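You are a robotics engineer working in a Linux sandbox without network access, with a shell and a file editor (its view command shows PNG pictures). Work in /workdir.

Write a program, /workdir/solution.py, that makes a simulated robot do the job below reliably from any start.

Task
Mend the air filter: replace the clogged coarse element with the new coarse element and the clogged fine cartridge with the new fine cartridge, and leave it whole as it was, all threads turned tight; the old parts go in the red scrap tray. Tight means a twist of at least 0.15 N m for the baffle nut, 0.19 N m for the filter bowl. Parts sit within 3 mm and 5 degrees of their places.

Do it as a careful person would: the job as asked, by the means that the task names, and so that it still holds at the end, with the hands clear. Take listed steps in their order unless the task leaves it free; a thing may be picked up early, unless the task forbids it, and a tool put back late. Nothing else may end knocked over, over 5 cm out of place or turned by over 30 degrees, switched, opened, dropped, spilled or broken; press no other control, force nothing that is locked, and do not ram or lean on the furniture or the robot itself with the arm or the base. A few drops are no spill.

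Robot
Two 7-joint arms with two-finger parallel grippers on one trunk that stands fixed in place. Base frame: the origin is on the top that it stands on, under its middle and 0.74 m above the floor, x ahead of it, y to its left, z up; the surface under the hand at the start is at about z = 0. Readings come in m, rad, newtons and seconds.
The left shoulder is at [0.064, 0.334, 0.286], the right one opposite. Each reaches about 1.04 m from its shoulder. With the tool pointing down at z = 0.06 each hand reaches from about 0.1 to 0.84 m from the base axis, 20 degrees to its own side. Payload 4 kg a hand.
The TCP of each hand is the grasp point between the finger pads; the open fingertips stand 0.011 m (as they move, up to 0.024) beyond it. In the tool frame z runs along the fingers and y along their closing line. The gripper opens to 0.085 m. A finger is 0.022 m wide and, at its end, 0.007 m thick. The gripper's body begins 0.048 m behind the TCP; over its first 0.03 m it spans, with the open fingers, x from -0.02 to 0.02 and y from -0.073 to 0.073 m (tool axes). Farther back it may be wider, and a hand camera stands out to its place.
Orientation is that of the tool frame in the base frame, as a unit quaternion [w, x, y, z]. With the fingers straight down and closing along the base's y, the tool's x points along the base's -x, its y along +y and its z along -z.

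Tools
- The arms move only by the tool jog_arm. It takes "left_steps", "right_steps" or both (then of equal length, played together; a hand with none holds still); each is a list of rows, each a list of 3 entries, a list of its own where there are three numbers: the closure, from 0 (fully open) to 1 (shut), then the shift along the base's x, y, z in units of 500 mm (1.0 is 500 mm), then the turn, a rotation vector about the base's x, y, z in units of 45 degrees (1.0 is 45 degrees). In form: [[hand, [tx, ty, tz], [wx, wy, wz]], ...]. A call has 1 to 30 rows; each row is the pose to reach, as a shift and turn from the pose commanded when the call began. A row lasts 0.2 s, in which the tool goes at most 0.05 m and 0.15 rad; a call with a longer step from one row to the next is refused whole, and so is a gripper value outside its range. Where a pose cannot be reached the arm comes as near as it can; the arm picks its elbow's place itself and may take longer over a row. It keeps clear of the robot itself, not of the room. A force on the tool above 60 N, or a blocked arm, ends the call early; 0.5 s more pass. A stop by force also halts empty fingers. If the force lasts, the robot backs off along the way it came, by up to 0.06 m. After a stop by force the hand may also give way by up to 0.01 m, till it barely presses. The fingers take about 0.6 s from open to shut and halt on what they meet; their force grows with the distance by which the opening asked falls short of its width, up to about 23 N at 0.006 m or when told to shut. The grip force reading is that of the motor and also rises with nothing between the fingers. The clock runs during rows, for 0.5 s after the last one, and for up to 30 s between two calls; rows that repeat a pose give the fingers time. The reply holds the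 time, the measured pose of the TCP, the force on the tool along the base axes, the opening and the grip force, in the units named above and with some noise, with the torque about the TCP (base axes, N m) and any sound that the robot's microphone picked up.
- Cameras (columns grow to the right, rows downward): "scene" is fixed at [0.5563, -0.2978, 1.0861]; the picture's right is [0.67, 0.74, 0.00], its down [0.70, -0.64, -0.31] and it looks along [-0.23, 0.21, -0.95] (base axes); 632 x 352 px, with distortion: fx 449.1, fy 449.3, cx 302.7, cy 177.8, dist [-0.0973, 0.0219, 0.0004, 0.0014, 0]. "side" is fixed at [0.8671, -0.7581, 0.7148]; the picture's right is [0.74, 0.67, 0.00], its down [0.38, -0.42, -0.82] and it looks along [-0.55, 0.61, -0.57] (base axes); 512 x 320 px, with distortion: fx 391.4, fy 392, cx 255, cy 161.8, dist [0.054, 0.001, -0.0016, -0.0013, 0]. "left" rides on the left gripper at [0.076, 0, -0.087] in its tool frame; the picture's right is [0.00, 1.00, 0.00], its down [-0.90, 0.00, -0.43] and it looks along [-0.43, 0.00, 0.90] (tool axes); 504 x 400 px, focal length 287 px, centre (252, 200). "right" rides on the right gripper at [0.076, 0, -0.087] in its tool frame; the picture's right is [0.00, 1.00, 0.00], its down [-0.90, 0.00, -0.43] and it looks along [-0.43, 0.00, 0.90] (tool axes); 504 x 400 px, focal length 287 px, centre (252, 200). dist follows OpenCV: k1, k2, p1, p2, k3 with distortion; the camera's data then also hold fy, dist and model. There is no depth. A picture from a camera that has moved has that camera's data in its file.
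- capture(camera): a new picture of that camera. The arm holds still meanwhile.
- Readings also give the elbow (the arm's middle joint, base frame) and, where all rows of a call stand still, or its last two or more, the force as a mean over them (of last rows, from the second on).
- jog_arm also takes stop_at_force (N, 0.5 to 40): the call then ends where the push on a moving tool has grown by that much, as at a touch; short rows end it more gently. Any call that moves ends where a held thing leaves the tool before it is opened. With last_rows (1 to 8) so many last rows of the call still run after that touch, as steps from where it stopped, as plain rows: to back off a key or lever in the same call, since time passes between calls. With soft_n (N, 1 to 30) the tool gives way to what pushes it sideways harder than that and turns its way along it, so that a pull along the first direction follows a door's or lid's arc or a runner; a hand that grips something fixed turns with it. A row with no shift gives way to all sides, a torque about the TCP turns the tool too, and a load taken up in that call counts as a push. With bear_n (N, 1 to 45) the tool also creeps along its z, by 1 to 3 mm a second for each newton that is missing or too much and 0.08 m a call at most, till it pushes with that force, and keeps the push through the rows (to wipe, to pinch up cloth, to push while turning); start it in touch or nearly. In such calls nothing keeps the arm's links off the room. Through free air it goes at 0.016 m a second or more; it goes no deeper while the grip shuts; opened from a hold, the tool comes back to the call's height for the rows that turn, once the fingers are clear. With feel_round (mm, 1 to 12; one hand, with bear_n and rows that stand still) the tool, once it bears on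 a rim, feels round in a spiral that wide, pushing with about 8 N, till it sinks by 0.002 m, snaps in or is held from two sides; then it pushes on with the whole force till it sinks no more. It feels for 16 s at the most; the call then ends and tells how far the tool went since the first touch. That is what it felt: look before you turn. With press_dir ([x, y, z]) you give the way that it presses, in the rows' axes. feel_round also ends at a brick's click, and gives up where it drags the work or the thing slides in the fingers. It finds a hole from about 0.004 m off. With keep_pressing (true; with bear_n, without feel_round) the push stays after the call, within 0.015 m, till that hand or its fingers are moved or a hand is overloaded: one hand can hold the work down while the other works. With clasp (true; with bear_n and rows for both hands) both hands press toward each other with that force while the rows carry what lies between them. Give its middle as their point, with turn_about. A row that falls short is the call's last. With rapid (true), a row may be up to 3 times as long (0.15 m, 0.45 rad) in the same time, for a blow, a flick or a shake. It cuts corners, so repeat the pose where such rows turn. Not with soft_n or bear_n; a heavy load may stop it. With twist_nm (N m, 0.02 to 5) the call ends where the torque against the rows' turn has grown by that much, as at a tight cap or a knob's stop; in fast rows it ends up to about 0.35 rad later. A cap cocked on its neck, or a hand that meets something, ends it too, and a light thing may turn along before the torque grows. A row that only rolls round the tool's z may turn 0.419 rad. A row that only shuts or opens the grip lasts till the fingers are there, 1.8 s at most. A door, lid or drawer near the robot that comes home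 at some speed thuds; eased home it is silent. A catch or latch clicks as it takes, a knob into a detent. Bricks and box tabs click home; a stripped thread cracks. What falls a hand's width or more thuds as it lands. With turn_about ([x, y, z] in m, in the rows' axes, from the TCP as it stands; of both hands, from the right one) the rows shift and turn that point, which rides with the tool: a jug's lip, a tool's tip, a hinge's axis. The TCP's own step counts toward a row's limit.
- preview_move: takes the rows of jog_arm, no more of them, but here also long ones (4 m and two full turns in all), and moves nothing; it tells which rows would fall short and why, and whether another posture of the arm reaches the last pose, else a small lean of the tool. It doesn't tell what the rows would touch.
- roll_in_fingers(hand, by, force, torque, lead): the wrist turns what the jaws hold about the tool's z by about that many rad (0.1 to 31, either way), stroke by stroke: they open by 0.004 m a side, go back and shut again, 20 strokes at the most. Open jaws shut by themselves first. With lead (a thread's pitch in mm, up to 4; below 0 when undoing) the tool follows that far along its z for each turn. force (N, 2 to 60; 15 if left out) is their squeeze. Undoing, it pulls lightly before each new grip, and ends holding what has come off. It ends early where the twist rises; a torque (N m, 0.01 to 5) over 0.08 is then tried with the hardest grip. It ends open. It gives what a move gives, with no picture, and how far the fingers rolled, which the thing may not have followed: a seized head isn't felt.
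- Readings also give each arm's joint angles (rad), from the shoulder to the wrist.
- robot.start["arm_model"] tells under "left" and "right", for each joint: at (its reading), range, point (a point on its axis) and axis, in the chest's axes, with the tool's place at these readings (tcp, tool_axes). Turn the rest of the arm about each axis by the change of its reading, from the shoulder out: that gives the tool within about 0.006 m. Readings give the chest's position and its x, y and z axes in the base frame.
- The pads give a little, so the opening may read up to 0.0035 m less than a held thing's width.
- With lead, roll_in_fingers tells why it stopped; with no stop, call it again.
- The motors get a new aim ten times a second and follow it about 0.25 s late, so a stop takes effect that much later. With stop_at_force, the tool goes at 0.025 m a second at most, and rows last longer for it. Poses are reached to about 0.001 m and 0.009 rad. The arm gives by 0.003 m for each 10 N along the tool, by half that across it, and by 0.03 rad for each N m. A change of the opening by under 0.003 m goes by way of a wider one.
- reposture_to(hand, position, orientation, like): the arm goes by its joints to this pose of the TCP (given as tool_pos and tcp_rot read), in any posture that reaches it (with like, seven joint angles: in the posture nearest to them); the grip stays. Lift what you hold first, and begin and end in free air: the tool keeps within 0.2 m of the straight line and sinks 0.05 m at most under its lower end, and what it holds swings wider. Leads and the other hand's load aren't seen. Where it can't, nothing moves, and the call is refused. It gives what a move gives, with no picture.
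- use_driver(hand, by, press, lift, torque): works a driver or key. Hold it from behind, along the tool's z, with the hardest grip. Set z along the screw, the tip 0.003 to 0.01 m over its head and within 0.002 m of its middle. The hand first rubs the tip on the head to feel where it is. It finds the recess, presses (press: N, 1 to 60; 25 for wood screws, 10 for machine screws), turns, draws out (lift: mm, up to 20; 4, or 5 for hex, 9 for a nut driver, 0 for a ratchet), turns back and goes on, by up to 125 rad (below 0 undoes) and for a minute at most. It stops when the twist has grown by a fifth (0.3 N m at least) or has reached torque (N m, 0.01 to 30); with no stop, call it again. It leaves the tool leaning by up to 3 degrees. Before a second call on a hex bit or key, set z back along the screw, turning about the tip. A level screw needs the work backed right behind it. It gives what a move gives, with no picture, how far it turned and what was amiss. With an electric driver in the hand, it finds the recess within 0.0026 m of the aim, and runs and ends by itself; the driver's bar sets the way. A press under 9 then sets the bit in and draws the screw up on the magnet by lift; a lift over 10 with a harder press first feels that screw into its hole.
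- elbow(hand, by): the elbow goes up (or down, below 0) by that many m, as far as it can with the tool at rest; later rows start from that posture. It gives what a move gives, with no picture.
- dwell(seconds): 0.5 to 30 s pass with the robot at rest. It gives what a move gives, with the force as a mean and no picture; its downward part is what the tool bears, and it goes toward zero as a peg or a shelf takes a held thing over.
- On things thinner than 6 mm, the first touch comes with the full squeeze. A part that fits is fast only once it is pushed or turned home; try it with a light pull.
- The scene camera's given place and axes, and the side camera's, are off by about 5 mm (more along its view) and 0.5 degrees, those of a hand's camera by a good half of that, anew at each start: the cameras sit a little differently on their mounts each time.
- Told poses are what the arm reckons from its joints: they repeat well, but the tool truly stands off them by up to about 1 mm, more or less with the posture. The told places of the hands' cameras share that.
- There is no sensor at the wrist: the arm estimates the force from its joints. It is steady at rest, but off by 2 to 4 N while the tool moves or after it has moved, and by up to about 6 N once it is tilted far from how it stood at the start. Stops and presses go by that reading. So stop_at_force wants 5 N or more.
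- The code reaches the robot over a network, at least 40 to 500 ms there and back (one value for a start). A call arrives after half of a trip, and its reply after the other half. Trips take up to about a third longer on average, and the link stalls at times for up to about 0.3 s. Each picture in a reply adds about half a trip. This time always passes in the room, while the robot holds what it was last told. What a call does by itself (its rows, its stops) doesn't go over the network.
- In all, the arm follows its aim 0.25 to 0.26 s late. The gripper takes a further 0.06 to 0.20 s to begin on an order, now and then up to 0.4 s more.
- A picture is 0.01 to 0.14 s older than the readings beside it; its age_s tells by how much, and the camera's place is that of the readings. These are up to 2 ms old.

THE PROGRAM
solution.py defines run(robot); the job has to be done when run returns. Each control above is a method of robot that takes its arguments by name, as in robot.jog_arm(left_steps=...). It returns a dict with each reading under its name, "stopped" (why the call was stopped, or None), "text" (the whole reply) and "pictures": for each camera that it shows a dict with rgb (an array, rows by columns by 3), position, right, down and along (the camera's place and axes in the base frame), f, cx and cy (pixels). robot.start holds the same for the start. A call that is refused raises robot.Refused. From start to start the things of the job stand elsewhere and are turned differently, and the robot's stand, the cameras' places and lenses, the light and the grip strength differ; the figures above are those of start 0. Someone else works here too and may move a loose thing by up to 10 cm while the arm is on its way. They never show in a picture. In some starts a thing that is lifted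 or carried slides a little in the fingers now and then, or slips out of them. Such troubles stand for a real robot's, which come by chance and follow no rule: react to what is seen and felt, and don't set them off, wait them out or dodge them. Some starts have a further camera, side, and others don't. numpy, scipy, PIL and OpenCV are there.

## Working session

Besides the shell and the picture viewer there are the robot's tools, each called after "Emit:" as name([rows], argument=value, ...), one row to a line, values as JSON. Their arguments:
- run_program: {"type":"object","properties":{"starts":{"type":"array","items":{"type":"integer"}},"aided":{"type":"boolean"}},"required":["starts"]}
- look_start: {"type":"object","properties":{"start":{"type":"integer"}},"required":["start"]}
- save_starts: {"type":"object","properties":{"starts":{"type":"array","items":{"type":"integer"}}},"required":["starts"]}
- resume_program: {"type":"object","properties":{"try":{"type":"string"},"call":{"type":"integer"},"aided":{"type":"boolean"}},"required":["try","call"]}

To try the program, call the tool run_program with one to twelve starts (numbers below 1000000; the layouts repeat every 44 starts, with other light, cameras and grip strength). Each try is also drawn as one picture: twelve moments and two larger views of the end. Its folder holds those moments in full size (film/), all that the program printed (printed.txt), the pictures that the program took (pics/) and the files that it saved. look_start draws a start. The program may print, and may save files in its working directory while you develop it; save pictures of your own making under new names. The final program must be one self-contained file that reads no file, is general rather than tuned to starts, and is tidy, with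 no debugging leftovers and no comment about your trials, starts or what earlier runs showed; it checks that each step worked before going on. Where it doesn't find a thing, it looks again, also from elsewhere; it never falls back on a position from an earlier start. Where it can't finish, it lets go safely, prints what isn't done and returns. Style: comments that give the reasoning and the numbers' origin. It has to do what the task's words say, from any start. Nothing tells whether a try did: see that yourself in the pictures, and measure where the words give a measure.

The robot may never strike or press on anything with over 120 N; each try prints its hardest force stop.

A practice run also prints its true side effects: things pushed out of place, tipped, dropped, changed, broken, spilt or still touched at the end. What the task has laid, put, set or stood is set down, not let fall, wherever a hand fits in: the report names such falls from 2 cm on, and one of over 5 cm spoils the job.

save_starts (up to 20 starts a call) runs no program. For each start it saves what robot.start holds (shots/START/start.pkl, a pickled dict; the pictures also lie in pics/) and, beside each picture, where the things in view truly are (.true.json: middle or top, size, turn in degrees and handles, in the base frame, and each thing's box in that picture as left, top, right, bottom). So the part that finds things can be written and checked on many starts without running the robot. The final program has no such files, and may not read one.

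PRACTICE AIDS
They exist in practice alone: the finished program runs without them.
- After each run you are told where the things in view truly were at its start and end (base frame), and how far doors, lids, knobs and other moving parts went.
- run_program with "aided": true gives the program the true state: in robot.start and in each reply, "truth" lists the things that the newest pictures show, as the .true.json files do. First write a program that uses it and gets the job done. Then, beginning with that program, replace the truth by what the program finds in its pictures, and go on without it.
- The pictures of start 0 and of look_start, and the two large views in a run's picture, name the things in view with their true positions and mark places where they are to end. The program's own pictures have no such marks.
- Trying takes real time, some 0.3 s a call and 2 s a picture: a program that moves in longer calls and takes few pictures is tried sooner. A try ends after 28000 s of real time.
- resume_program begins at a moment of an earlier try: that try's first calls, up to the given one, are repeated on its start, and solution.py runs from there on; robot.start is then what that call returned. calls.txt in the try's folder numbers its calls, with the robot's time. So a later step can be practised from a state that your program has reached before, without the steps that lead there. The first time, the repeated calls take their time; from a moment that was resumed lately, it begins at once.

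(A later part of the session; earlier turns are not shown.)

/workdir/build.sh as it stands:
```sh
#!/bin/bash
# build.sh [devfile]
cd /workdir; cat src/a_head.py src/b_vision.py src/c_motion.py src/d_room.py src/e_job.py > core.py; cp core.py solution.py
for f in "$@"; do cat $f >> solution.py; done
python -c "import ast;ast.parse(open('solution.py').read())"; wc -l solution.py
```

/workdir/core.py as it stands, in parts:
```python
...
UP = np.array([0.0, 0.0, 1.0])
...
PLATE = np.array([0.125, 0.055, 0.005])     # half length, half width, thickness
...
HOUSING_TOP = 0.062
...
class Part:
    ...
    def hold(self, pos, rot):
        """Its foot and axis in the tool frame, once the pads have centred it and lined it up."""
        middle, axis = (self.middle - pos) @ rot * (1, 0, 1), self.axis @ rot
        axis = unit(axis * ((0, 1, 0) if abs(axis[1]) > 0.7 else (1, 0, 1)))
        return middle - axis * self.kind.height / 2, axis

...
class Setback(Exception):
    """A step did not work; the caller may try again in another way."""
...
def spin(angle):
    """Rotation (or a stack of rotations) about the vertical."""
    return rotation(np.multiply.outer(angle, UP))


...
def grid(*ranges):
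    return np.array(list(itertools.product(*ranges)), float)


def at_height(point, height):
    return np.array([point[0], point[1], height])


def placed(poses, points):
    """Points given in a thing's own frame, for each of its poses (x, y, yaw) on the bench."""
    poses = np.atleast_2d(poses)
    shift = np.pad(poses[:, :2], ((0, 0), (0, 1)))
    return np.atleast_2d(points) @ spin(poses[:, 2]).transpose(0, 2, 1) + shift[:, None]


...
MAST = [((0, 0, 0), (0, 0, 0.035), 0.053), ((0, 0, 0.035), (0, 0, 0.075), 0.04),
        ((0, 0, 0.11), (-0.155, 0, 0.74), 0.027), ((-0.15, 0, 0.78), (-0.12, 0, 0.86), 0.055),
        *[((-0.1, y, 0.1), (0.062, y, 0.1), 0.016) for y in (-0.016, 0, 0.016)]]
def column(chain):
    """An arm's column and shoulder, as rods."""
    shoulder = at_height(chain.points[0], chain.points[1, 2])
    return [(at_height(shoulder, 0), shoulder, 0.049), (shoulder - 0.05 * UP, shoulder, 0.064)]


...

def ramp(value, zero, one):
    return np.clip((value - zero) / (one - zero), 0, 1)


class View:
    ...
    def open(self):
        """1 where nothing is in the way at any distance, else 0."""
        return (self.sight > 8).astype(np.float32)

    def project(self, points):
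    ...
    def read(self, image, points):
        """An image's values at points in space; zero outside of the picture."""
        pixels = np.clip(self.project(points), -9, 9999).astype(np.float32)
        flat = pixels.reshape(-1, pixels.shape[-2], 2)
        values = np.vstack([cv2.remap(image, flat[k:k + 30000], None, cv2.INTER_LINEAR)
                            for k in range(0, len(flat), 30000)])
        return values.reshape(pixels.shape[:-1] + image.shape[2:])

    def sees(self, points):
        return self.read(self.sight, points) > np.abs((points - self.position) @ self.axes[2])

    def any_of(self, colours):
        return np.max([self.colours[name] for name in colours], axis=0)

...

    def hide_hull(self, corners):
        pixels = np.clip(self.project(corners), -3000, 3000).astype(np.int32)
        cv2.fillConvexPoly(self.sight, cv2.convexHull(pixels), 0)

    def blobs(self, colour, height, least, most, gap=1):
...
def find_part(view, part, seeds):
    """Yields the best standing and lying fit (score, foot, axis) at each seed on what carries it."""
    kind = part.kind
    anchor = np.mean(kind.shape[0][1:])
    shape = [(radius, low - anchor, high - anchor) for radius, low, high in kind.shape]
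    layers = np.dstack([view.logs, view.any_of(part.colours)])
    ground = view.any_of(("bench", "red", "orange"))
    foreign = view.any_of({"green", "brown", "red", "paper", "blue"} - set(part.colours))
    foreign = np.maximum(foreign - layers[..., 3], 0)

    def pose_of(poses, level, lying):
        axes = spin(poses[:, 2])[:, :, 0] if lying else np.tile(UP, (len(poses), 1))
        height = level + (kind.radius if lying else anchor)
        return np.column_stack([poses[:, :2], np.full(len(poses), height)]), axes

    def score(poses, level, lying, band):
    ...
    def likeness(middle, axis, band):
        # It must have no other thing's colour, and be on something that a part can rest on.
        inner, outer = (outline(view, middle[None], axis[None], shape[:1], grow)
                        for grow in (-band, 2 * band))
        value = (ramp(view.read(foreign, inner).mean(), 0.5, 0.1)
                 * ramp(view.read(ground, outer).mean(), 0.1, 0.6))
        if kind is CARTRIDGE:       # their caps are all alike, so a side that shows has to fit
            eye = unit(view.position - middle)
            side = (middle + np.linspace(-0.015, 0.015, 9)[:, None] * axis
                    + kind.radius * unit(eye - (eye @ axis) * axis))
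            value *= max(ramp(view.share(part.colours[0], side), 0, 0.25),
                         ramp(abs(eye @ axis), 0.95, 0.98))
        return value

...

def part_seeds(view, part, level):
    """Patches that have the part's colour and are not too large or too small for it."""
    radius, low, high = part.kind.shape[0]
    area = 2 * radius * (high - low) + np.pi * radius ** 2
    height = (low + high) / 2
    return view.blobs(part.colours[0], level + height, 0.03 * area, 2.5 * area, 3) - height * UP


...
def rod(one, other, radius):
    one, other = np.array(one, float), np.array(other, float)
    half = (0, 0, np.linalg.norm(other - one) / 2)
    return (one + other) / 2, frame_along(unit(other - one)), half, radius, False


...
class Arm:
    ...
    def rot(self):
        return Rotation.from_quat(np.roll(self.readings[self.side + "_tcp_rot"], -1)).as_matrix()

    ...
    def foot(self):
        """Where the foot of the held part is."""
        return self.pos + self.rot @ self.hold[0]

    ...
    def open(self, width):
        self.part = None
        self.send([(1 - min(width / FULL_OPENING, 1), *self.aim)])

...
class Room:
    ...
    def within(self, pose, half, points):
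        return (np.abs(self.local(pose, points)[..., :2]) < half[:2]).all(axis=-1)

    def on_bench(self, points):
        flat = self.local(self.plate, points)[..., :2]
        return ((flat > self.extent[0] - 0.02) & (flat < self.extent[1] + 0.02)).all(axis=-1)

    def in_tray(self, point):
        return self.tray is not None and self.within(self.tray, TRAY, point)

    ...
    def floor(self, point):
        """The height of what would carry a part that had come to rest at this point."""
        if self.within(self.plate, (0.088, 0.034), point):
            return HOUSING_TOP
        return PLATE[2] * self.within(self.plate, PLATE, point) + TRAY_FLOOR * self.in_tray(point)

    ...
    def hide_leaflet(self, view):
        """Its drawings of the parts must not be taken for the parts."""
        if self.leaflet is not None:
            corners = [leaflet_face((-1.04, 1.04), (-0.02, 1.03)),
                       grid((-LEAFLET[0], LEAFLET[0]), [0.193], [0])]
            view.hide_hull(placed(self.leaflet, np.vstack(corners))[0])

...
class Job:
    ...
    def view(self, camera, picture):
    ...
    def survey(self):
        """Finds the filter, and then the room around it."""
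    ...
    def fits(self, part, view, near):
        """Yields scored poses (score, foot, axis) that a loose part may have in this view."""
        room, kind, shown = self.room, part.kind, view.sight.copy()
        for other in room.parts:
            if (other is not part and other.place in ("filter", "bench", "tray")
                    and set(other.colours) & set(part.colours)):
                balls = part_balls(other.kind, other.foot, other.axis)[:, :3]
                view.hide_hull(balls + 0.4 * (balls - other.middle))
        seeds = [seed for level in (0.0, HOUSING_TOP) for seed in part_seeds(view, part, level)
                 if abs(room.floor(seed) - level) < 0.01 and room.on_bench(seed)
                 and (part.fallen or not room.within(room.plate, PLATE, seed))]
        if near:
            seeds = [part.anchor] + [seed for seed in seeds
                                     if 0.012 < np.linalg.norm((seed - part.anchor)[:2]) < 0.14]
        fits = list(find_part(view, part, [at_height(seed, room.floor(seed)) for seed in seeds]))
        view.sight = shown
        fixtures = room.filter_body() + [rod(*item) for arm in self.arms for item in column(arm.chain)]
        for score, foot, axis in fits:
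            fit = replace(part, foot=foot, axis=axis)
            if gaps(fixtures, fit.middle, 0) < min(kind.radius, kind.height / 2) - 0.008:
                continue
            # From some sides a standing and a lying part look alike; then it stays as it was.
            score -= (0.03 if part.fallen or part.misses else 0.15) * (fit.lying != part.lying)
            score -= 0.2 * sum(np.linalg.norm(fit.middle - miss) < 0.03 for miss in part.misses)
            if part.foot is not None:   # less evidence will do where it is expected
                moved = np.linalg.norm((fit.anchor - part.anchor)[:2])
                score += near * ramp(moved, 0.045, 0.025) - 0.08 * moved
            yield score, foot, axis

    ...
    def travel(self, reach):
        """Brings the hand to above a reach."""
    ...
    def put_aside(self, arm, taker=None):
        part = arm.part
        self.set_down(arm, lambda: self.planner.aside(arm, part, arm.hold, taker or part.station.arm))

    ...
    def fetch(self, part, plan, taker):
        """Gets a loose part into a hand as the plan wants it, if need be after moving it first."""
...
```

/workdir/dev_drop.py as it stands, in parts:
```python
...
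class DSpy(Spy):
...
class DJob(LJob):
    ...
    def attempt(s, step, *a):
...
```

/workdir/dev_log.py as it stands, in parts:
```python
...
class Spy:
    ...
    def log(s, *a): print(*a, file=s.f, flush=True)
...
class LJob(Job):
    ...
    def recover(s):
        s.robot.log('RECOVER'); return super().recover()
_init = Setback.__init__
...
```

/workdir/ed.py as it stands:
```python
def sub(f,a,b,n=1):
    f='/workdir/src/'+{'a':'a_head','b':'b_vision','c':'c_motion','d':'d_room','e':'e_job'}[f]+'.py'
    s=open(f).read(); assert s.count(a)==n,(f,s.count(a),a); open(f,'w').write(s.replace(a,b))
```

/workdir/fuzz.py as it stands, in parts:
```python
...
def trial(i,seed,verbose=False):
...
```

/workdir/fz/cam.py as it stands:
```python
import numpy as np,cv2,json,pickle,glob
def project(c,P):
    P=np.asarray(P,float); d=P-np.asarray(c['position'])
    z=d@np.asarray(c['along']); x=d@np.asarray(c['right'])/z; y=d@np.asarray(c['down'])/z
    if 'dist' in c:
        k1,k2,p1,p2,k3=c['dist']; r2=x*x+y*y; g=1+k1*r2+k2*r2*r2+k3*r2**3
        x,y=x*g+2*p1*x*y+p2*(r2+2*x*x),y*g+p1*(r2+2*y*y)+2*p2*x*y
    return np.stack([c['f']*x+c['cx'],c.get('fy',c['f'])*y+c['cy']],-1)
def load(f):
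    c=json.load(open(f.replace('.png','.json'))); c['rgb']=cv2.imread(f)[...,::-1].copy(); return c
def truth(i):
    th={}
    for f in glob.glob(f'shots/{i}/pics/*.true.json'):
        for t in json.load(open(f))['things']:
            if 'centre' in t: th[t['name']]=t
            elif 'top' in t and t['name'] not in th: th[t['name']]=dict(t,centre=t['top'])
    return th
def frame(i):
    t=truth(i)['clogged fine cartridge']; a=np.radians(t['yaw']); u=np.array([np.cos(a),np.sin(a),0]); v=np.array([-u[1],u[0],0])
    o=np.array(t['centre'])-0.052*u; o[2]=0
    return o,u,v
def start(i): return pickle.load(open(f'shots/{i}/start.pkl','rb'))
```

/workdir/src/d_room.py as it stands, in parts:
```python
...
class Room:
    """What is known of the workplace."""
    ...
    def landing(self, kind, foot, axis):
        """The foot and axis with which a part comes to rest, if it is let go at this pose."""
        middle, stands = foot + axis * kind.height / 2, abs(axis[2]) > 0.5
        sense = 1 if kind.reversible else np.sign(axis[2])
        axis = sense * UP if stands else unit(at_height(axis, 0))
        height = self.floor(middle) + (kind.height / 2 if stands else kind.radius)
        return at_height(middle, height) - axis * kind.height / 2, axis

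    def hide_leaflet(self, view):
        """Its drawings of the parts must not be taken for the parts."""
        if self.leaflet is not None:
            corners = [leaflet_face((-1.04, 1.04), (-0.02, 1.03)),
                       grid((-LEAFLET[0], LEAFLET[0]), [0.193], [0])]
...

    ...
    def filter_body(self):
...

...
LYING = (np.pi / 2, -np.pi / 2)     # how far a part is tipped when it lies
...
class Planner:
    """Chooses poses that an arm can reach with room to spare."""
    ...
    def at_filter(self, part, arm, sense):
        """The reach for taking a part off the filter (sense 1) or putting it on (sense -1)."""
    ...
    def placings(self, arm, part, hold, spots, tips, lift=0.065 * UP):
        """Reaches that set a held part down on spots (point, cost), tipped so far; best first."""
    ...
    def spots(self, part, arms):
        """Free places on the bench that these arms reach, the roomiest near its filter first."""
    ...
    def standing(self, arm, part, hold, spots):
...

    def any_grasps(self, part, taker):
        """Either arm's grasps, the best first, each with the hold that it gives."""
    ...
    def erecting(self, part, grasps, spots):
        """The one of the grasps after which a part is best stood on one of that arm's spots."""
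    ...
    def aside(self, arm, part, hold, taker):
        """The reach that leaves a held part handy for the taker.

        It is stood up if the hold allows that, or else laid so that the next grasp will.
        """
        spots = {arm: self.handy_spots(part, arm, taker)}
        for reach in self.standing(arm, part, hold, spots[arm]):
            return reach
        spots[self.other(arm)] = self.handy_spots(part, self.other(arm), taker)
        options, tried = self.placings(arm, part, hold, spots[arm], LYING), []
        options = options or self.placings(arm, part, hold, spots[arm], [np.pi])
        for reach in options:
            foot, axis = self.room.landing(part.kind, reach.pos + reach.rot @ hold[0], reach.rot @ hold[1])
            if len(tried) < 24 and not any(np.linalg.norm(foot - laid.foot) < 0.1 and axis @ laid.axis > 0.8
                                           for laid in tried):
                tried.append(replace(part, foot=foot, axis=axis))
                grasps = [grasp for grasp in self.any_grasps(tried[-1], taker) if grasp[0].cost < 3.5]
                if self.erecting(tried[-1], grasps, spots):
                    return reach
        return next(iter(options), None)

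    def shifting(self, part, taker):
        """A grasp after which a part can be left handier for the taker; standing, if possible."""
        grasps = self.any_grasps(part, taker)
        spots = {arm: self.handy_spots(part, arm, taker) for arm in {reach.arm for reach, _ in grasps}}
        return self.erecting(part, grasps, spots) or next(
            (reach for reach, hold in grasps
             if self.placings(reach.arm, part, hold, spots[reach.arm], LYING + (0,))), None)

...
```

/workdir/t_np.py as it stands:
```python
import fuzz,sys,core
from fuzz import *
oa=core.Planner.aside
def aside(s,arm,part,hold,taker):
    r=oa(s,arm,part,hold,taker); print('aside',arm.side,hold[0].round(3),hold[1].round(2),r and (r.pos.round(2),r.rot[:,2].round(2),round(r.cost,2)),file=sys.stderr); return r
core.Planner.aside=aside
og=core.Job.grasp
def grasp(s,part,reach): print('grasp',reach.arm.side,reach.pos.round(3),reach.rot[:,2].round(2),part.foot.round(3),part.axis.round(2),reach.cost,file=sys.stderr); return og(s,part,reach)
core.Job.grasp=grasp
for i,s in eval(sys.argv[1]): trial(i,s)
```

```bash
cd /workdir; mkdir -p /tmp/old; cat src_v2/*.py > /tmp/old/core.py; cp mock.py fuzz.py cam.py t_np.py /tmp/old/; cd /tmp/old; ln -sfn /workdir/shots shots; timeout 40 python t_np.py '[(19,105)]' 2>&1 | cut -c1-200 | head -8;  timeout 40 python t_np.py '[(0,104)]' 2>&1 | cut -c1-200 | head -8
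```

```text
grasp left [ 0.296 -0.026  0.03 ] [ 0.  0. -1.] [ 0.313 -0.027  0.013] [-0.99  0.1   0.  ] 0.07662524407702814
aside left [0.017 0.    0.017] [-1.  0.  0.] (array([0.32, 0.04, 0.03]), array([ 0.,  0., -1.]), np.float64(1.12))
aside left [0.017 0.    0.017] [-1.  0.  0.] (array([0.32, 0.04, 0.03]), array([-0.,  0., -1.]), np.float64(0.93))
grasp right [0.324 0.031 0.029] [-0.22  0.52 -0.83] [0.327 0.024 0.013] [-0.38  0.92  0.  ] 1.3388021082122454
aside right [0.015 0.    0.009] [-0.83  0.    0.56] (array([0.31, 0.15, 0.03]), array([ 0.32,  0.76, -0.56]), np.float64(2.66))
aside right [0.015 0.    0.009] [-0.83  0.    0.56] (array([0.31, 0.15, 0.03]), array([ 0.32,  0.76, -0.56]), np.float64(2.6))
grasp left [0.32 0.16 0.04] [ 0.  0. -1.] [0.32 0.16 0.  ] [0. 0. 1.] 0.15850454493770538
OK  19 105 new element lying  filter xy [ 0.296 -0.026] h 3.04 uv [-0.14  0.1 ] t 127 cpu 5 fall 0.000 grips 4 nset 0 
grasp left [ 0.199 -0.201  0.03 ] [ 0.  0. -1.] [ 0.21  -0.188  0.013] [-0.67 -0.74  0.  ] 3.4286408257378644
aside left [-0.017  0.     0.017] [ 1. -0. -0.] (array([ 0.16, -0.04,  0.03]), array([ 0.,  0., -1.]), np.float64(1.56))
aside left [-0.017  0.     0.017] [ 1. -0. -0.] (array([ 0.16, -0.04,  0.03]), array([ 0.,  0., -1.]), np.float64(1.52))
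grasp right [ 0.169 -0.036  0.029] [-0.52 -0.22 -0.83] [ 0.176 -0.033  0.013] [-0.92 -0.38  0.  ] 1.2063370636643747
aside right [0.015 0.    0.009] [-0.83 -0.    0.56] (array([ 0.64, -0.28,  0.03]), array([ 0.83, -0.  , -0.56]), np.float64(1.47))
aside right [0.015 0.    0.009] [-0.83 -0.    0.56] (array([ 0.64, -0.28,  0.03]), array([ 0.83, -0.  , -0.56]), np.float64(1.44))
grasp right [ 0.66 -0.28  0.04] [ 0.  0. -1.] [ 0.66 -0.28  0.  ] [0. 0. 1.] 0.14768561875607467
OK  0 104 new element lying touch filter xy [ 0.199 -0.201] h 3.98 uv [-0.17 -0.1 ] t 121 cpu 4 fall 0.000 grips 4 nset 0 
```

```bash
cd /workdir; python - <<'E' 2>&1 | cut -c1-220 | head -40
import fuzz,sys,core
from fuzz import *
oe=core.Planner.erecting; n=[0]
def er(s,part,grasps,spots):
    r=oe(s,part,grasps,spots)
    if 'elem' in part.name and n[0]<7:
        n[0]+=1
        print(part.foot.round(2),part.axis.round(2),[(g[0].arm.side[0],float(g[0].rot[2,2].round(2)),float(round(g[0].cost,1)),len(s.standing(g[0].arm,part,g[1],spots[g[0].arm]))) for g in grasps if g[0].rot[2,2]>-0.9 and abs(g[1][1][1])<0.5],file=sys.stderr)
    if n[0]==7: os._exit(0)
    return r
core.Planner.erecting=er
trial(19,105)
E
diff <(sed -n '/def grasps/,/return reaches/p' src_v2/d_room.py) <(sed -n '/def grasps/,/return reaches/p' src/d_room.py) | head -5; sed -n '/def placings/,/return sorted/p' src/d_room.py
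```

```text
[ 0.31 -0.03  0.01] [-0.99  0.1   0.  ] [('l', -0.83, 4.3, 0), ('r', -0.83, 4.5, 4)]
[ 0.31 -0.03  0.01] [-0.99  0.1   0.  ] [('l', -0.83, 4.4, 0), ('r', -0.83, 4.5, 4)]
[0.34 0.04 0.01] [-1.  0.  0.] []
[0.34 0.04 0.01] [-1.  0.  0.] []
[0.34 0.04 0.01] [-1. -0.  0.] []
[0.34 0.04 0.01] [-1. -0.  0.] []
[0.34 0.04 0.01] [-1.  0.  0.] []
1,2c1,5
<     def grasps(self, part, arm):
<         """The best reach for each way of holding a part as it stands or lies, at each lean."""
---
>     def grasps(self, part, arm, cramped=False):
    def placings(self, arm, part, hold, spots, tips, lift=0.065 * UP):
        """Reaches that set a held part down on spots (point, cost), tipped so far; best first."""
        points, costs = (np.array([spot[k] for spot in spots]) for k in (0, 1))
        kind, (foot, axis), reaches = part.kind, hold, []
        end_on = abs(axis[1]) > 0.7
        opening = (kind.height if end_on else kind.width) + 0.016
        balls = np.vstack([hand_balls(opening), part_balls(kind, foot, axis)])
        # The fingertips may touch down first, if the part is then only a few mm above the bench.
        # A grasp is planned with a smaller gap, since the hold will not be just as foreseen.
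        gap = 0.012 if part.place == "hand" else 0.009
        for tipped in tips if len(points) else ():
            lean = (np.arctan2(axis[0], -axis[2]) + tipped + np.pi) % TURN - np.pi
            if end_on:      # it stays level however the hand leans
                lean = 0.0 if tipped == LYING[0] else np.inf
            if abs(lean) > 1.3:
                continue
            which, yaws = grid(range(len(points)), np.arange(16) * TURN / 16).T
            which, rot = which.astype(int), hand_rotation(yaws, lean)
            middle = foot + axis * kind.height / 2
            height = kind.height / 2 * abs(np.cos(tipped)) + kind.radius * abs(np.sin(tipped))
            below = (balls[:, 3] - (balls[:, :3] - middle) @ rot[0, 2]).max()
            pos = points[which] + np.clip(below, height, height + gap) * UP - rot @ middle
            postures, cost = self.rate(arm, pos, rot, lift, balls, (part,))
            reaches += [Reach(arm, pos[k], rot[k], lift, opening, postures[k], cost[k] + costs[which[k]])
                        for k in np.flatnonzero(np.isfinite(cost))]
        return sorted(reaches, key=lambda reach: reach.cost)
```

```bash
cd /workdir; python - <<'E'
from ed import sub
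s=open('src/d_room.py').read()
a=s.index('        options, tried = self.placings(arm, part, hold, spots[arm], LYING), []'); b=s.index('    def shifting')
s=s[:a]+'''        options = self.placings(arm, part, hold, spots[arm], LYING)
        fresh, tried = [], [part]       # laying it down as it was would gain nothing
        for reach in options:
            foot, axis = self.room.landing(part.kind, reach.pos + reach.rot @ hold[0], reach.rot @ hold[1])
            if len(fresh) < 24 and not any(np.linalg.norm(foot - laid.foot) < 0.1 and axis @ laid.axis > 0.8
                                           for laid in tried):
                fresh.append(reach)
                tried.append(replace(part, place="bench", foot=foot, axis=axis))
                grasps = [grasp for grasp in self.any_grasps(tried[-1], taker) if grasp[0].cost < 3.5]
                if self.erecting(tried[-1], grasps, spots):
                    return reach
        return next(iter(fresh or options or self.placings(arm, part, hold, spots[arm], [np.pi])), None)

'''+s[b:]
open('src/d_room.py','w').write(s)
E
./build.sh; python fuzz.py '[(26,103),(19,105),(0,104),(24,104),(9,104)]' | cut -c1-200; timeout 60 python t_np.py '[(24,104)]' 2>&1 | cut -c1-200 | head -12
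```

```text
2155 solution.py
OK  26 103 new cartridge flip  filter xy [ 0.379 -0.182] h 1.30 uv [ 0.01 -0.08] t 253 cpu 11 fall 0.000 grips 8 nset 0 
OK  19 105 new element lying  filter xy [ 0.296 -0.026] h 3.04 uv [-0.14  0.1 ] t 127 cpu 3 fall 0.000 grips 4 nset 0 
OK  0 104 new element lying touch filter xy [ 0.199 -0.201] h 3.98 uv [-0.17 -0.1 ] t 125 cpu 3 fall 0.000 grips 4 nset 0 
OK  24 104 clogged cartridge lying touch tray xy [0.017 0.278] h 5.92 uv [-0.25 -0.18] t 257 cpu 12 fall 0.000 grips 4 nset 2 Setback: nothing bears the clogged cartridge where it should | Setback: no
BAD 9 104 clogged cartridge lying  bench xy [0.254 0.247] h 1.41 uv [-0.12  0.35] t 2 cpu 16 fall 0.000 grips 0 nset 12 Setback: the right arm has no free way to [0.25 0.25 0.14] | Setback: the right 
grasp right [0.013 0.269 0.03 ] [ 0.11  0.28 -0.96] [-0.009  0.288  0.014] [ 0.93 -0.36  0.  ] 6.863194431186212
aside right [-0.005  0.028  0.018] [-0. -1. -0.] (array([ 0.36, -0.38,  0.03]), array([ 0.,  0., -1.]), np.float64(9.37))
aside right [-0.005  0.028  0.018] [-0. -1. -0.] (array([ 0.36, -0.38,  0.03]), array([ 0.,  0., -1.]), np.float64(9.23))
grasp left [ 0.356 -0.376  0.03 ] [ 0.21 -0.21 -0.96] [ 0.379 -0.399  0.014] [-0.71  0.71  0.  ] 0.6114360185101235
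aside left [0.026 0.    0.025] [-0.96  0.   -0.3 ] (array([-0.06, -0.1 ,  0.03]), array([-0.27,  0.11, -0.96]), np.float64(7.87))
aside left [0.026 0.    0.025] [-0.96  0.   -0.3 ] (array([-0.06, -0.1 ,  0.03]), array([-0.27,  0.11, -0.96]), np.float64(7.63))
grasp left [-0.055 -0.102  0.03 ] [-0.27  0.11 -0.96] [-0.085 -0.089  0.014] [ 0.92 -0.38  0.  ] 2.2411795789570754
aside left [ 0.026 -0.     0.025] [-0.96  0.   -0.3 ] (array([ 0.02, -0.16,  0.03]), array([-0.27, -0.11, -0.96]), np.float64(9.0))
aside left [ 0.026 -0.     0.025] [-0.96  0.   -0.3 ] (array([ 0.03, -0.16,  0.03]), array([-0.3 ,  0.  , -0.96]), np.float64(8.91))
grasp left [ 0.02  -0.16   0.031] [ 0.  0. -1.] [-0.007 -0.16   0.014] [1. 0. 0.] 0.1120361863637436
OK  24 104 clogged cartridge lying touch tray xy [0.017 0.278] h 5.92 uv [-0.25 -0.18] t 257 cpu 13 fall 0.000 grips 4 nset 2 Setback: nothing bears the clogged cartridge where it should | Setback: no
```

```bash
cd /workdir; cat rp.py; cat rv.py; ls runs/*/spot_*.pkl | wc -l; time python rp.py
```

```text
"""replay of spot samples"""
import os; os.environ['OMP_NUM_THREADS']='1'; os.environ['OPENBLAS_NUM_THREADS']='1'
import pickle,glob,sys,numpy as np,cam,core
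from core import *
NAMES = {'new element': 'new coarse element', 'new cartridge': 'new fine cartridge', 'clogged element': 'clogged coarse element', 'clogged cartridge': 'clogged fine cartridge', 'baffle nut': 'baffle nut'}
class R:
    def __init__(s,i): s.start=cam.start(i)
_jobs={}
def load(f):
    d=pickle.load(open(f,'rb')); lay=int(f.split('start')[1].split('/')[0])%44
    job=Job(R(lay)); room=job.room
    for k,v in d['room'].items(): setattr(room,k,v)
    room.coarse.centre,room.fine.centre=d['centres']
    for p,q in zip(room.parts,d['parts']):
        for k,v in q.items(): setattr(p,k,v)
    part=next(p for p in room.parts if p.name==d['part'])
    job.choose_arms() if '--arms' in sys.argv else None
    view=View(d['picture']); view.position=d['position']; view.sight=d['sight'].astype(np.float32)
    name=NAMES.get(part.name,'filter bowl'); ts=[t for t in d['truth'] if t['name']==name and 'centre' in t]
    if name=='filter bowl':
        o=room.fine_bowl if part is room.coarse_bowl else room.coarse_bowl
        ts=[t for t in ts if o.foot is None or np.linalg.norm(o.middle-t['centre'])>0.03]
    return job,part,view,d,(ts[0] if ts else None)
def visible(view,t):
    if not t or t['centre'][2]<-0.1: return False
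    c=np.array(t['centre']); p=view.project(c); h,w=view.sight.shape
    return bool(15<p[0]<w-15 and 15<p[1]<h-15 and view.sees(c+0.012*grid((-1,1),(-1,1),[0])).all())
def one(f):
    job,part,view,d,t=load(f); vis=visible(view,t)
    fits=list(job.fits(part,view,d['near'])); best=max(fits,key=lambda x:x[0],default=(0,None,None))
    mid=lambda x:x[1]+x[2]*part.kind.height/2
    good=max([x[0] for x in fits if t and np.linalg.norm((mid(x)-t['centre'])[:2])<0.02],default=-1)
    if best[0]>=0.6: res='TP' if t and np.linalg.norm((mid(best)-t['centre'])[:2])<0.02 else 'FP'
    else: res='FN' if vis else 'TN'
    return f,d['camera'],d['call'],part.name,res,round(float(best[0]),2),round(float(good),2),t and t['centre'],t and t.get('tilt'),vis,None if best[1] is None else mid(best).round(3).tolist()
def files(pat='runs/0*'): return sorted(glob.glob(pat+'/spot_*.pkl'))
if __name__=='__main__':
    import multiprocessing,collections
    with multiprocessing.Pool(2) as P: res=P.map(one,files(sys.argv[1] if len(sys.argv)>1 else 'runs/0*'))
    pickle.dump(res,open('/tmp/rp.pkl','wb'))
    c=collections.defaultdict(collections.Counter)
    for r in res: c[(r[3].split()[-1] if 'bowl' in r[3] else r[3], 'hand' if r[1] in('left','right') else 'fixed')][r[4]]+=1
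    for k in sorted(c): print(k,dict(c[k]))
"""crops of replay results: rv.py KIND [hand|fixed|all] [name] [skip]"""
import sys,pickle,cv2,numpy as np,rp
res=pickle.load(open('/tmp/rp.pkl','rb')); kind=sys.argv[1]; cams=sys.argv[2] if len(sys.argv)>2 else 'all'; name=sys.argv[3] if len(sys.argv)>3 else ''; skip=int(sys.argv[4]) if len(sys.argv)>4 else 0
sel=[r for r in res if r[4]==kind and name in r[3] and (cams=='all' or (cams=='hand')==(r[1] in('left','right')))]
print(len(sel)); tiles=[]
for r in sel[skip:skip+32]:
    job,part,view,d,t=rp.load(r[0]); c=np.array(r[10] if kind=='FP' else r[7]); p=view.project(c)
    s=max(24,int(0.075*view.focal[0]/np.linalg.norm(c-view.position))); img=d['picture']['rgb'][...,::-1].copy()
    img[cv2.morphologyEx((view.sight<8).astype(np.uint8),cv2.MORPH_GRADIENT,np.ones((2,2),np.uint8))>0]=(255,0,255)
    img=cv2.copyMakeBorder(img,400,400,400,400,0); x,y=np.clip(p,-200,800).astype(int)+400
    tile=cv2.resize(img[y-s:y+s,x-s:x+s],(200,200),interpolation=cv2.INTER_CUBIC)
    for k,txt in enumerate((r[0].split('/')[1][1:].replace('_start','_')+' '+r[0][-7:-4],'%s %.2f/%.2f'%(r[1][:2],r[5],r[6]))): cv2.putText(tile,txt,(2,12+14*k),0,0.42,(0,255,255),1)
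    tiles.append(tile)
while len(tiles)%8: tiles.append(np.zeros((200,200,3),np.uint8))
cv2.imwrite('v/m.png',np.vstack([np.hstack(tiles[i:i+8]) for i in range(0,len(tiles),8)]))
224
('baffle nut', 'fixed') {'TP': 1}
('baffle nut', 'hand') {'TP': 8, 'FN': 1}
('bowl', 'fixed') {'FN': 9, 'FP': 17, 'TN': 6, 'TP': 2}
('bowl', 'hand') {'TN': 27, 'FN': 3, 'FP': 6, 'TP': 6}
('clogged cartridge', 'hand') {'TP': 12}
('clogged element', 'fixed') {'TP': 1}
('clogged element', 'hand') {'FN': 1, 'TP': 9}
('new cartridge', 'fixed') {'TP': 1, 'TN': 48}
('new cartridge', 'hand') {'FN': 1, 'TP': 8, 'TN': 48}
('new element', 'hand') {'TP': 9}
real	0m21.311s
user	0m33.598s
sys	0m3.327s
```

```bash
cd /workdir; python rv.py FN all bowl; cp v/m.png v/m1.png; python rv.py FP all bowl; python -c "
import cv2,numpy as np
cv2.imwrite('v/m.png',np.vstack([cv2.imread('v/m1.png'),cv2.imread('v/m.png')]))"
```

```text
12
23
```

View /workdir/v/m.png

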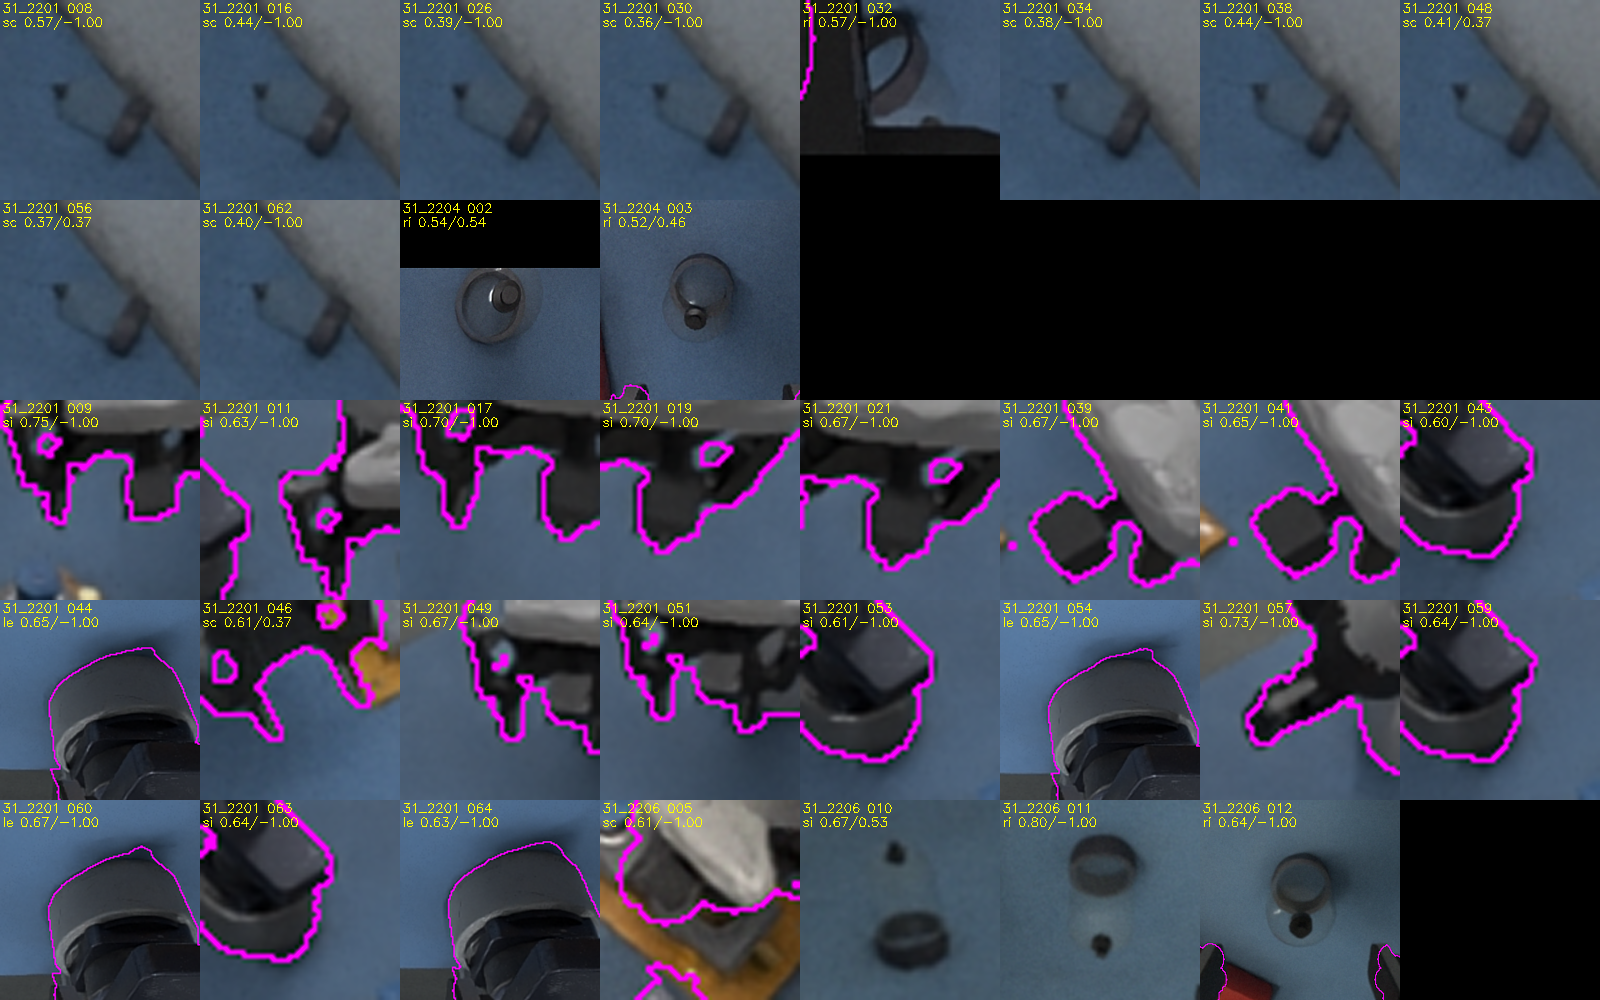

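```bash
cd /workdir; ls shots | wc -l; cat > t_sv.py <<'E'
import os; os.environ['OMP_NUM_THREADS']='1'; os.environ['OPENBLAS_NUM_THREADS']='1'
import sys,time,multiprocessing,numpy as np,cam,core,cv2
from core import *
cv2.setNumThreads(1)
class R:
    def __init__(s,i): s.start=cam.start(i)
def one(i):
    j=Job(R(i)); T=cam.truth(i); c=time.process_time(); j.move_high=None
    try: j.survey()
    except Exception as e: return i,'x','x',0
    o=[]
    for p,n in ((j.room.new_element,'new coarse element'),(j.room.new_cartridge,'new fine cartridge')):
        o.append('lost' if p.place=='lost' else 'ok' if np.linalg.norm((p.middle-T[n]['centre'])[:2])<0.025 and p.upright else 'WRONG')
    return (i,*o,time.process_time()-c)
if __name__=='__main__':
    with multiprocessing.Pool(2) as P: res=P.map(one,sorted(int(x) for x in os.listdir('shots') if x.isdigit()))
    print([r[:3] for r in res if r[1:3]!=('ok','ok')],np.mean([r[3] for r in res]))
E
python t_sv.py
python - <<'E'
from ed import sub
s=open('src/b_vision.py').read()
a=s.index('def part_seeds')
s=s[:a]+'''def part_seeds(view, part, points):
    """Those of a raster of points, 4 mm apart, at which the part's colour stands out most."""
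    def blur(layer, size):
        raster = view.read(layer * view.open, points + (low + high) / 2 * UP)
        return cv2.GaussianBlur(raster, (0, 0), size * radius / 0.004)

    radius, low, high = part.kind.shape[0]
    colour, ground = view.colours[part.colours[0]], view.any_of(GROUND)
    contrast = (blur(colour, 0.7) - blur(colour, 2)) * ramp(blur(ground, 2), 0.05, 0.4)
    peaks = (contrast == cv2.dilate(contrast, np.ones((9, 9), np.uint8))) & (contrast > 0.03)
    return points[peaks][np.argsort(-contrast[peaks])]
'''
open('src/b_vision.py','w').write(s)
sub('b','''    ground = view.any_of(("bench", "red", "orange"))
''','''    ground = view.any_of(GROUND)
''')
sub('b','''def ramp(value, zero, one):''','''GROUND = ("bench", "red", "orange")     # the colours of what a loose part can rest on


def ramp(value, zero, one):''')
sub('b','''        # It must have no other thing's colour, and be on something that a part can rest on.
''','''        # It must show, have no other thing's colour, and be on something that a part can rest on.
''')
sub('b','''        value = (ramp(view.read(foreign, inner).mean(), 0.5, 0.1)
''','''        value = (ramp(view.sees(inner).mean(), 0.2, 0.5) * ramp(view.read(foreign, inner).mean(), 0.5, 0.1)
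''')
sub('b','''    def hide_hull(self, corners):
        pixels = np.clip(self.project(corners), -3000, 3000).astype(np.int32)
        cv2.fillConvexPoly(self.sight, cv2.convexHull(pixels), 0)
''','''    def hide_hull(self, corners, depth=0):
        pixels = np.clip(self.project(corners), -3000, 3000).astype(np.int32)
        hull = cv2.fillConvexPoly(np.full_like(self.sight, 9), cv2.convexHull(pixels), depth)
        self.sight = np.minimum(self.sight, hull)
''')
sub('d','''        """Its drawings of the parts must not be taken for the parts."""''','''        """Its drawings must not be taken for parts, though a part may show against it."""''')
sub('d','''np.vstack(corners))[0])''','''np.vstack(corners))[0], 7)''')
sub('d','''    def in_tray(self, point):''','''    def raster(self, height):
        """Points 4 mm apart all over the bench, in rows and columns."""
        x, y = np.meshgrid(*(np.arange(low - 0.02, high + 0.02, 0.004) for low, high in self.extent.T))
        return np.dstack([x, y, np.full_like(x, height)]) @ spin(self.plate[2]).T + at_height(self.plate, 0)

    def in_tray(self, point):''')
sub('e','''        seeds = [seed for level in (0.0, HOUSING_TOP) for seed in part_seeds(view, part, level)
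                 if abs(room.floor(seed) - level) < 0.01 and room.on_bench(seed)
                 and (part.fallen or not room.within(room.plate, PLATE, seed))]
        if near:
            seeds = [part.anchor] + [seed for seed in seeds
                                     if 0.012 < np.linalg.norm((seed - part.anchor)[:2]) < 0.14]
        fits = list(find_part(view, part, [at_height(seed, room.floor(seed)) for seed in seeds]))
''','''        seeds = [seed for level in (HOUSING_TOP, 0.0) for seed in part_seeds(view, part, room.raster(level))
                 if abs(room.floor(seed) - level) < 0.01
                 and (part.fallen or not room.within(room.plate, PLATE, seed))]
        if near:
            seeds = [part.anchor] + [seed for seed in seeds
                                     if 0.012 < np.linalg.norm((seed - part.anchor)[:2]) < 0.14]
        fits = list(find_part(view, part, [at_height(seed, room.floor(seed)) for seed in seeds[:16]]))
''')
sub('e','''room, kind, shown = self.room, part.kind, view.sight.copy()''','''room, kind, shown = self.room, part.kind, view.sight''')
E
./build.sh; python t_sv.py; sed -i "s/view.sight=d\['sight'\].astype(np.float32)/view.sight=d['sight'].astype(np.float32); view.sight[view.sight==0]=7/" rp.py; time python rp.py
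```

```text
48
[(10, 'ok', 'WRONG'), (35, 'ok', 'WRONG')] 2.4723443982291666
2168 solution.py
[(10, 'ok', 'WRONG'), (35, 'ok', 'WRONG')] 3.5614803421666665
('baffle nut', 'fixed') {'TP': 1}
('baffle nut', 'hand') {'TP': 8, 'FN': 1}
('bowl', 'fixed') {'FN': 10, 'TN': 11, 'FP': 10, 'TP': 3}
('bowl', 'hand') {'TN': 25, 'FN': 5, 'FP': 6, 'TP': 6}
('clogged cartridge', 'hand') {'TP': 12}
('clogged element', 'fixed') {'TP': 1}
('clogged element', 'hand') {'FP': 1, 'TP': 9}
('new cartridge', 'fixed') {'TP': 1, 'TN': 48}
('new cartridge', 'hand') {'FN': 1, 'TP': 8, 'TN': 48}
('new element', 'hand') {'TP': 9}
real	0m31.149s
user	0m51.324s
sys	0m5.449s
```

```bash
cd /workdir; python rv.py FN all bowl; cp v/m.png v/m1.png; python rv.py FP all; python -c "
import cv2,numpy as np
cv2.imwrite('v/m.png',np.vstack([cv2.imread('v/m1.png'),cv2.imread('v/m.png')]))"
```

```text
15
17
```

View /workdir/v/m.png

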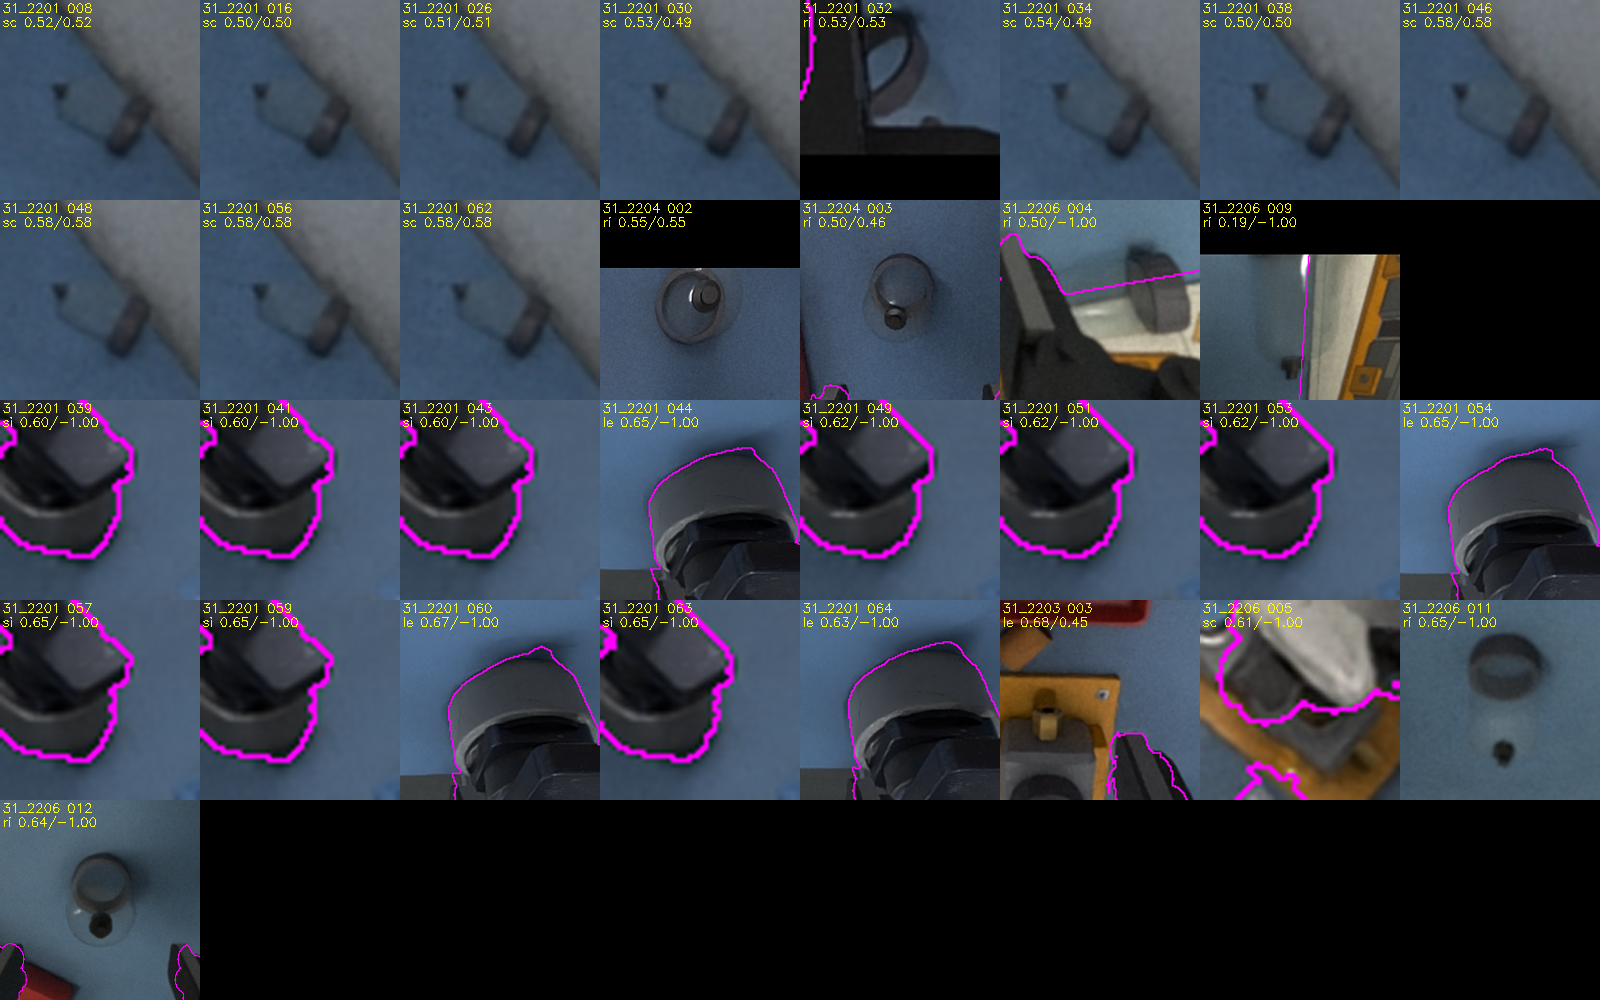

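```bash
cd /workdir; python - <<'E'
from ed import sub
sub('e','''        fixtures = room.filter_body() + [rod(*item) for arm in self.arms for item in column(arm.chain)]
''','''        fixtures = room.filter_body() + [rod(*item) for item in self.trunk]
''')
sub('e','''                 for one, other, radius in MAST + [r for arm in self.arms for r in column(arm.chain)]]
''','''                 for one, other, radius in self.trunk]
''')
sub('e','''        self.room = Room()
''','''        self.trunk = MAST + [item for arm in self.arms for item in column(arm.chain)]
        self.room = Room()
''')
sub('d','''    def hide_leaflet(self, view):
        """Its drawings must not be taken for parts, though a part may show against it."""
        if self.leaflet is not None:
''','''    def hide_decoys(self, view):
        """The brass ports and the leaflet's drawings look like parts; a part may show against them."""
        for side in (-1, 1):
            port = grid((side * 0.088, side * 0.11), (-0.009, 0.009), (0.026, 0.044))
            view.hide_hull(placed(self.plate, port)[0], 7)
        if self.leaflet is not None:
''')
sub('e','''hide_leaflet''','''hide_decoys''',2)
E
./build.sh; python rp.py | head -8
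cat > dev_bowl.py <<'E'


# ---- DEV repeated drops
def run(robot):
    global HAZARD
    spy = DSpy(robot); spy.prev = None
    spy.rng = np.random.default_rng(int(abs(robot.start['pictures']['scene']['rgb'].astype(float).sum())))
    def init(self, *a): _init(self, *a); spy.log('SETBACK', *a)
    Setback.__init__ = init
    job = spy.job = DJob(spy); room = job.room; HAZARD = 0
    part = (room.coarse_bowl, room.fine_bowl)[spy.rng.integers(2)]
    if not (job.attempt(job.prepare) and job.attempt(job.remove, part)): return
    def get(part): job.fetch(part, job.planner.for_fitting, part.station.arm)
    def carry(part):
        job.travel(job.at_filter(part, -1)); job.put_aside(part.station.arm)
    out = []
    while spy.t < 1500 and spy.drops < 6:
        t = spy.t; HAZARD = 0; job.planner.failed.clear()
        ok = job.attempt(job.take_off if part.place == 'filter' else get, part)
        out.append('%s%d' % ('' if ok else 'FAIL', spy.t - t))
        if not ok: break
        HAZARD = 0.12
        try: carry(part)
        except Slipped: out.append('D'); HAZARD = 0; job.recover()
        except Setback as e: out.append(str(e)); HAZARD = 0; job.recover()
    HAZARD = 0
    if ok: t = spy.t; ok = job.attempt(job.take_off if part.place == 'filter' else get, part); out.append('%s%d' % ('' if ok else 'FAIL', spy.t - t))
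    job.attempt(job.withdraw); print(' '.join(out))
E
./build.sh dev_log.py dev_drop.py dev_bowl.py
```

```text
2172 solution.py
('baffle nut', 'fixed') {'TP': 1}
('baffle nut', 'hand') {'TP': 8, 'FN': 1}
('bowl', 'fixed') {'FN': 10, 'TN': 20, 'TP': 3, 'FP': 1}
('bowl', 'hand') {'TN': 29, 'FN': 5, 'TP': 6, 'FP': 2}
('clogged cartridge', 'hand') {'TP': 12}
('clogged element', 'fixed') {'TP': 1}
('clogged element', 'hand') {'FP': 1, 'TP': 9}
('new cartridge', 'fixed') {'TP': 1, 'TN': 48}
2324 solution.py
```

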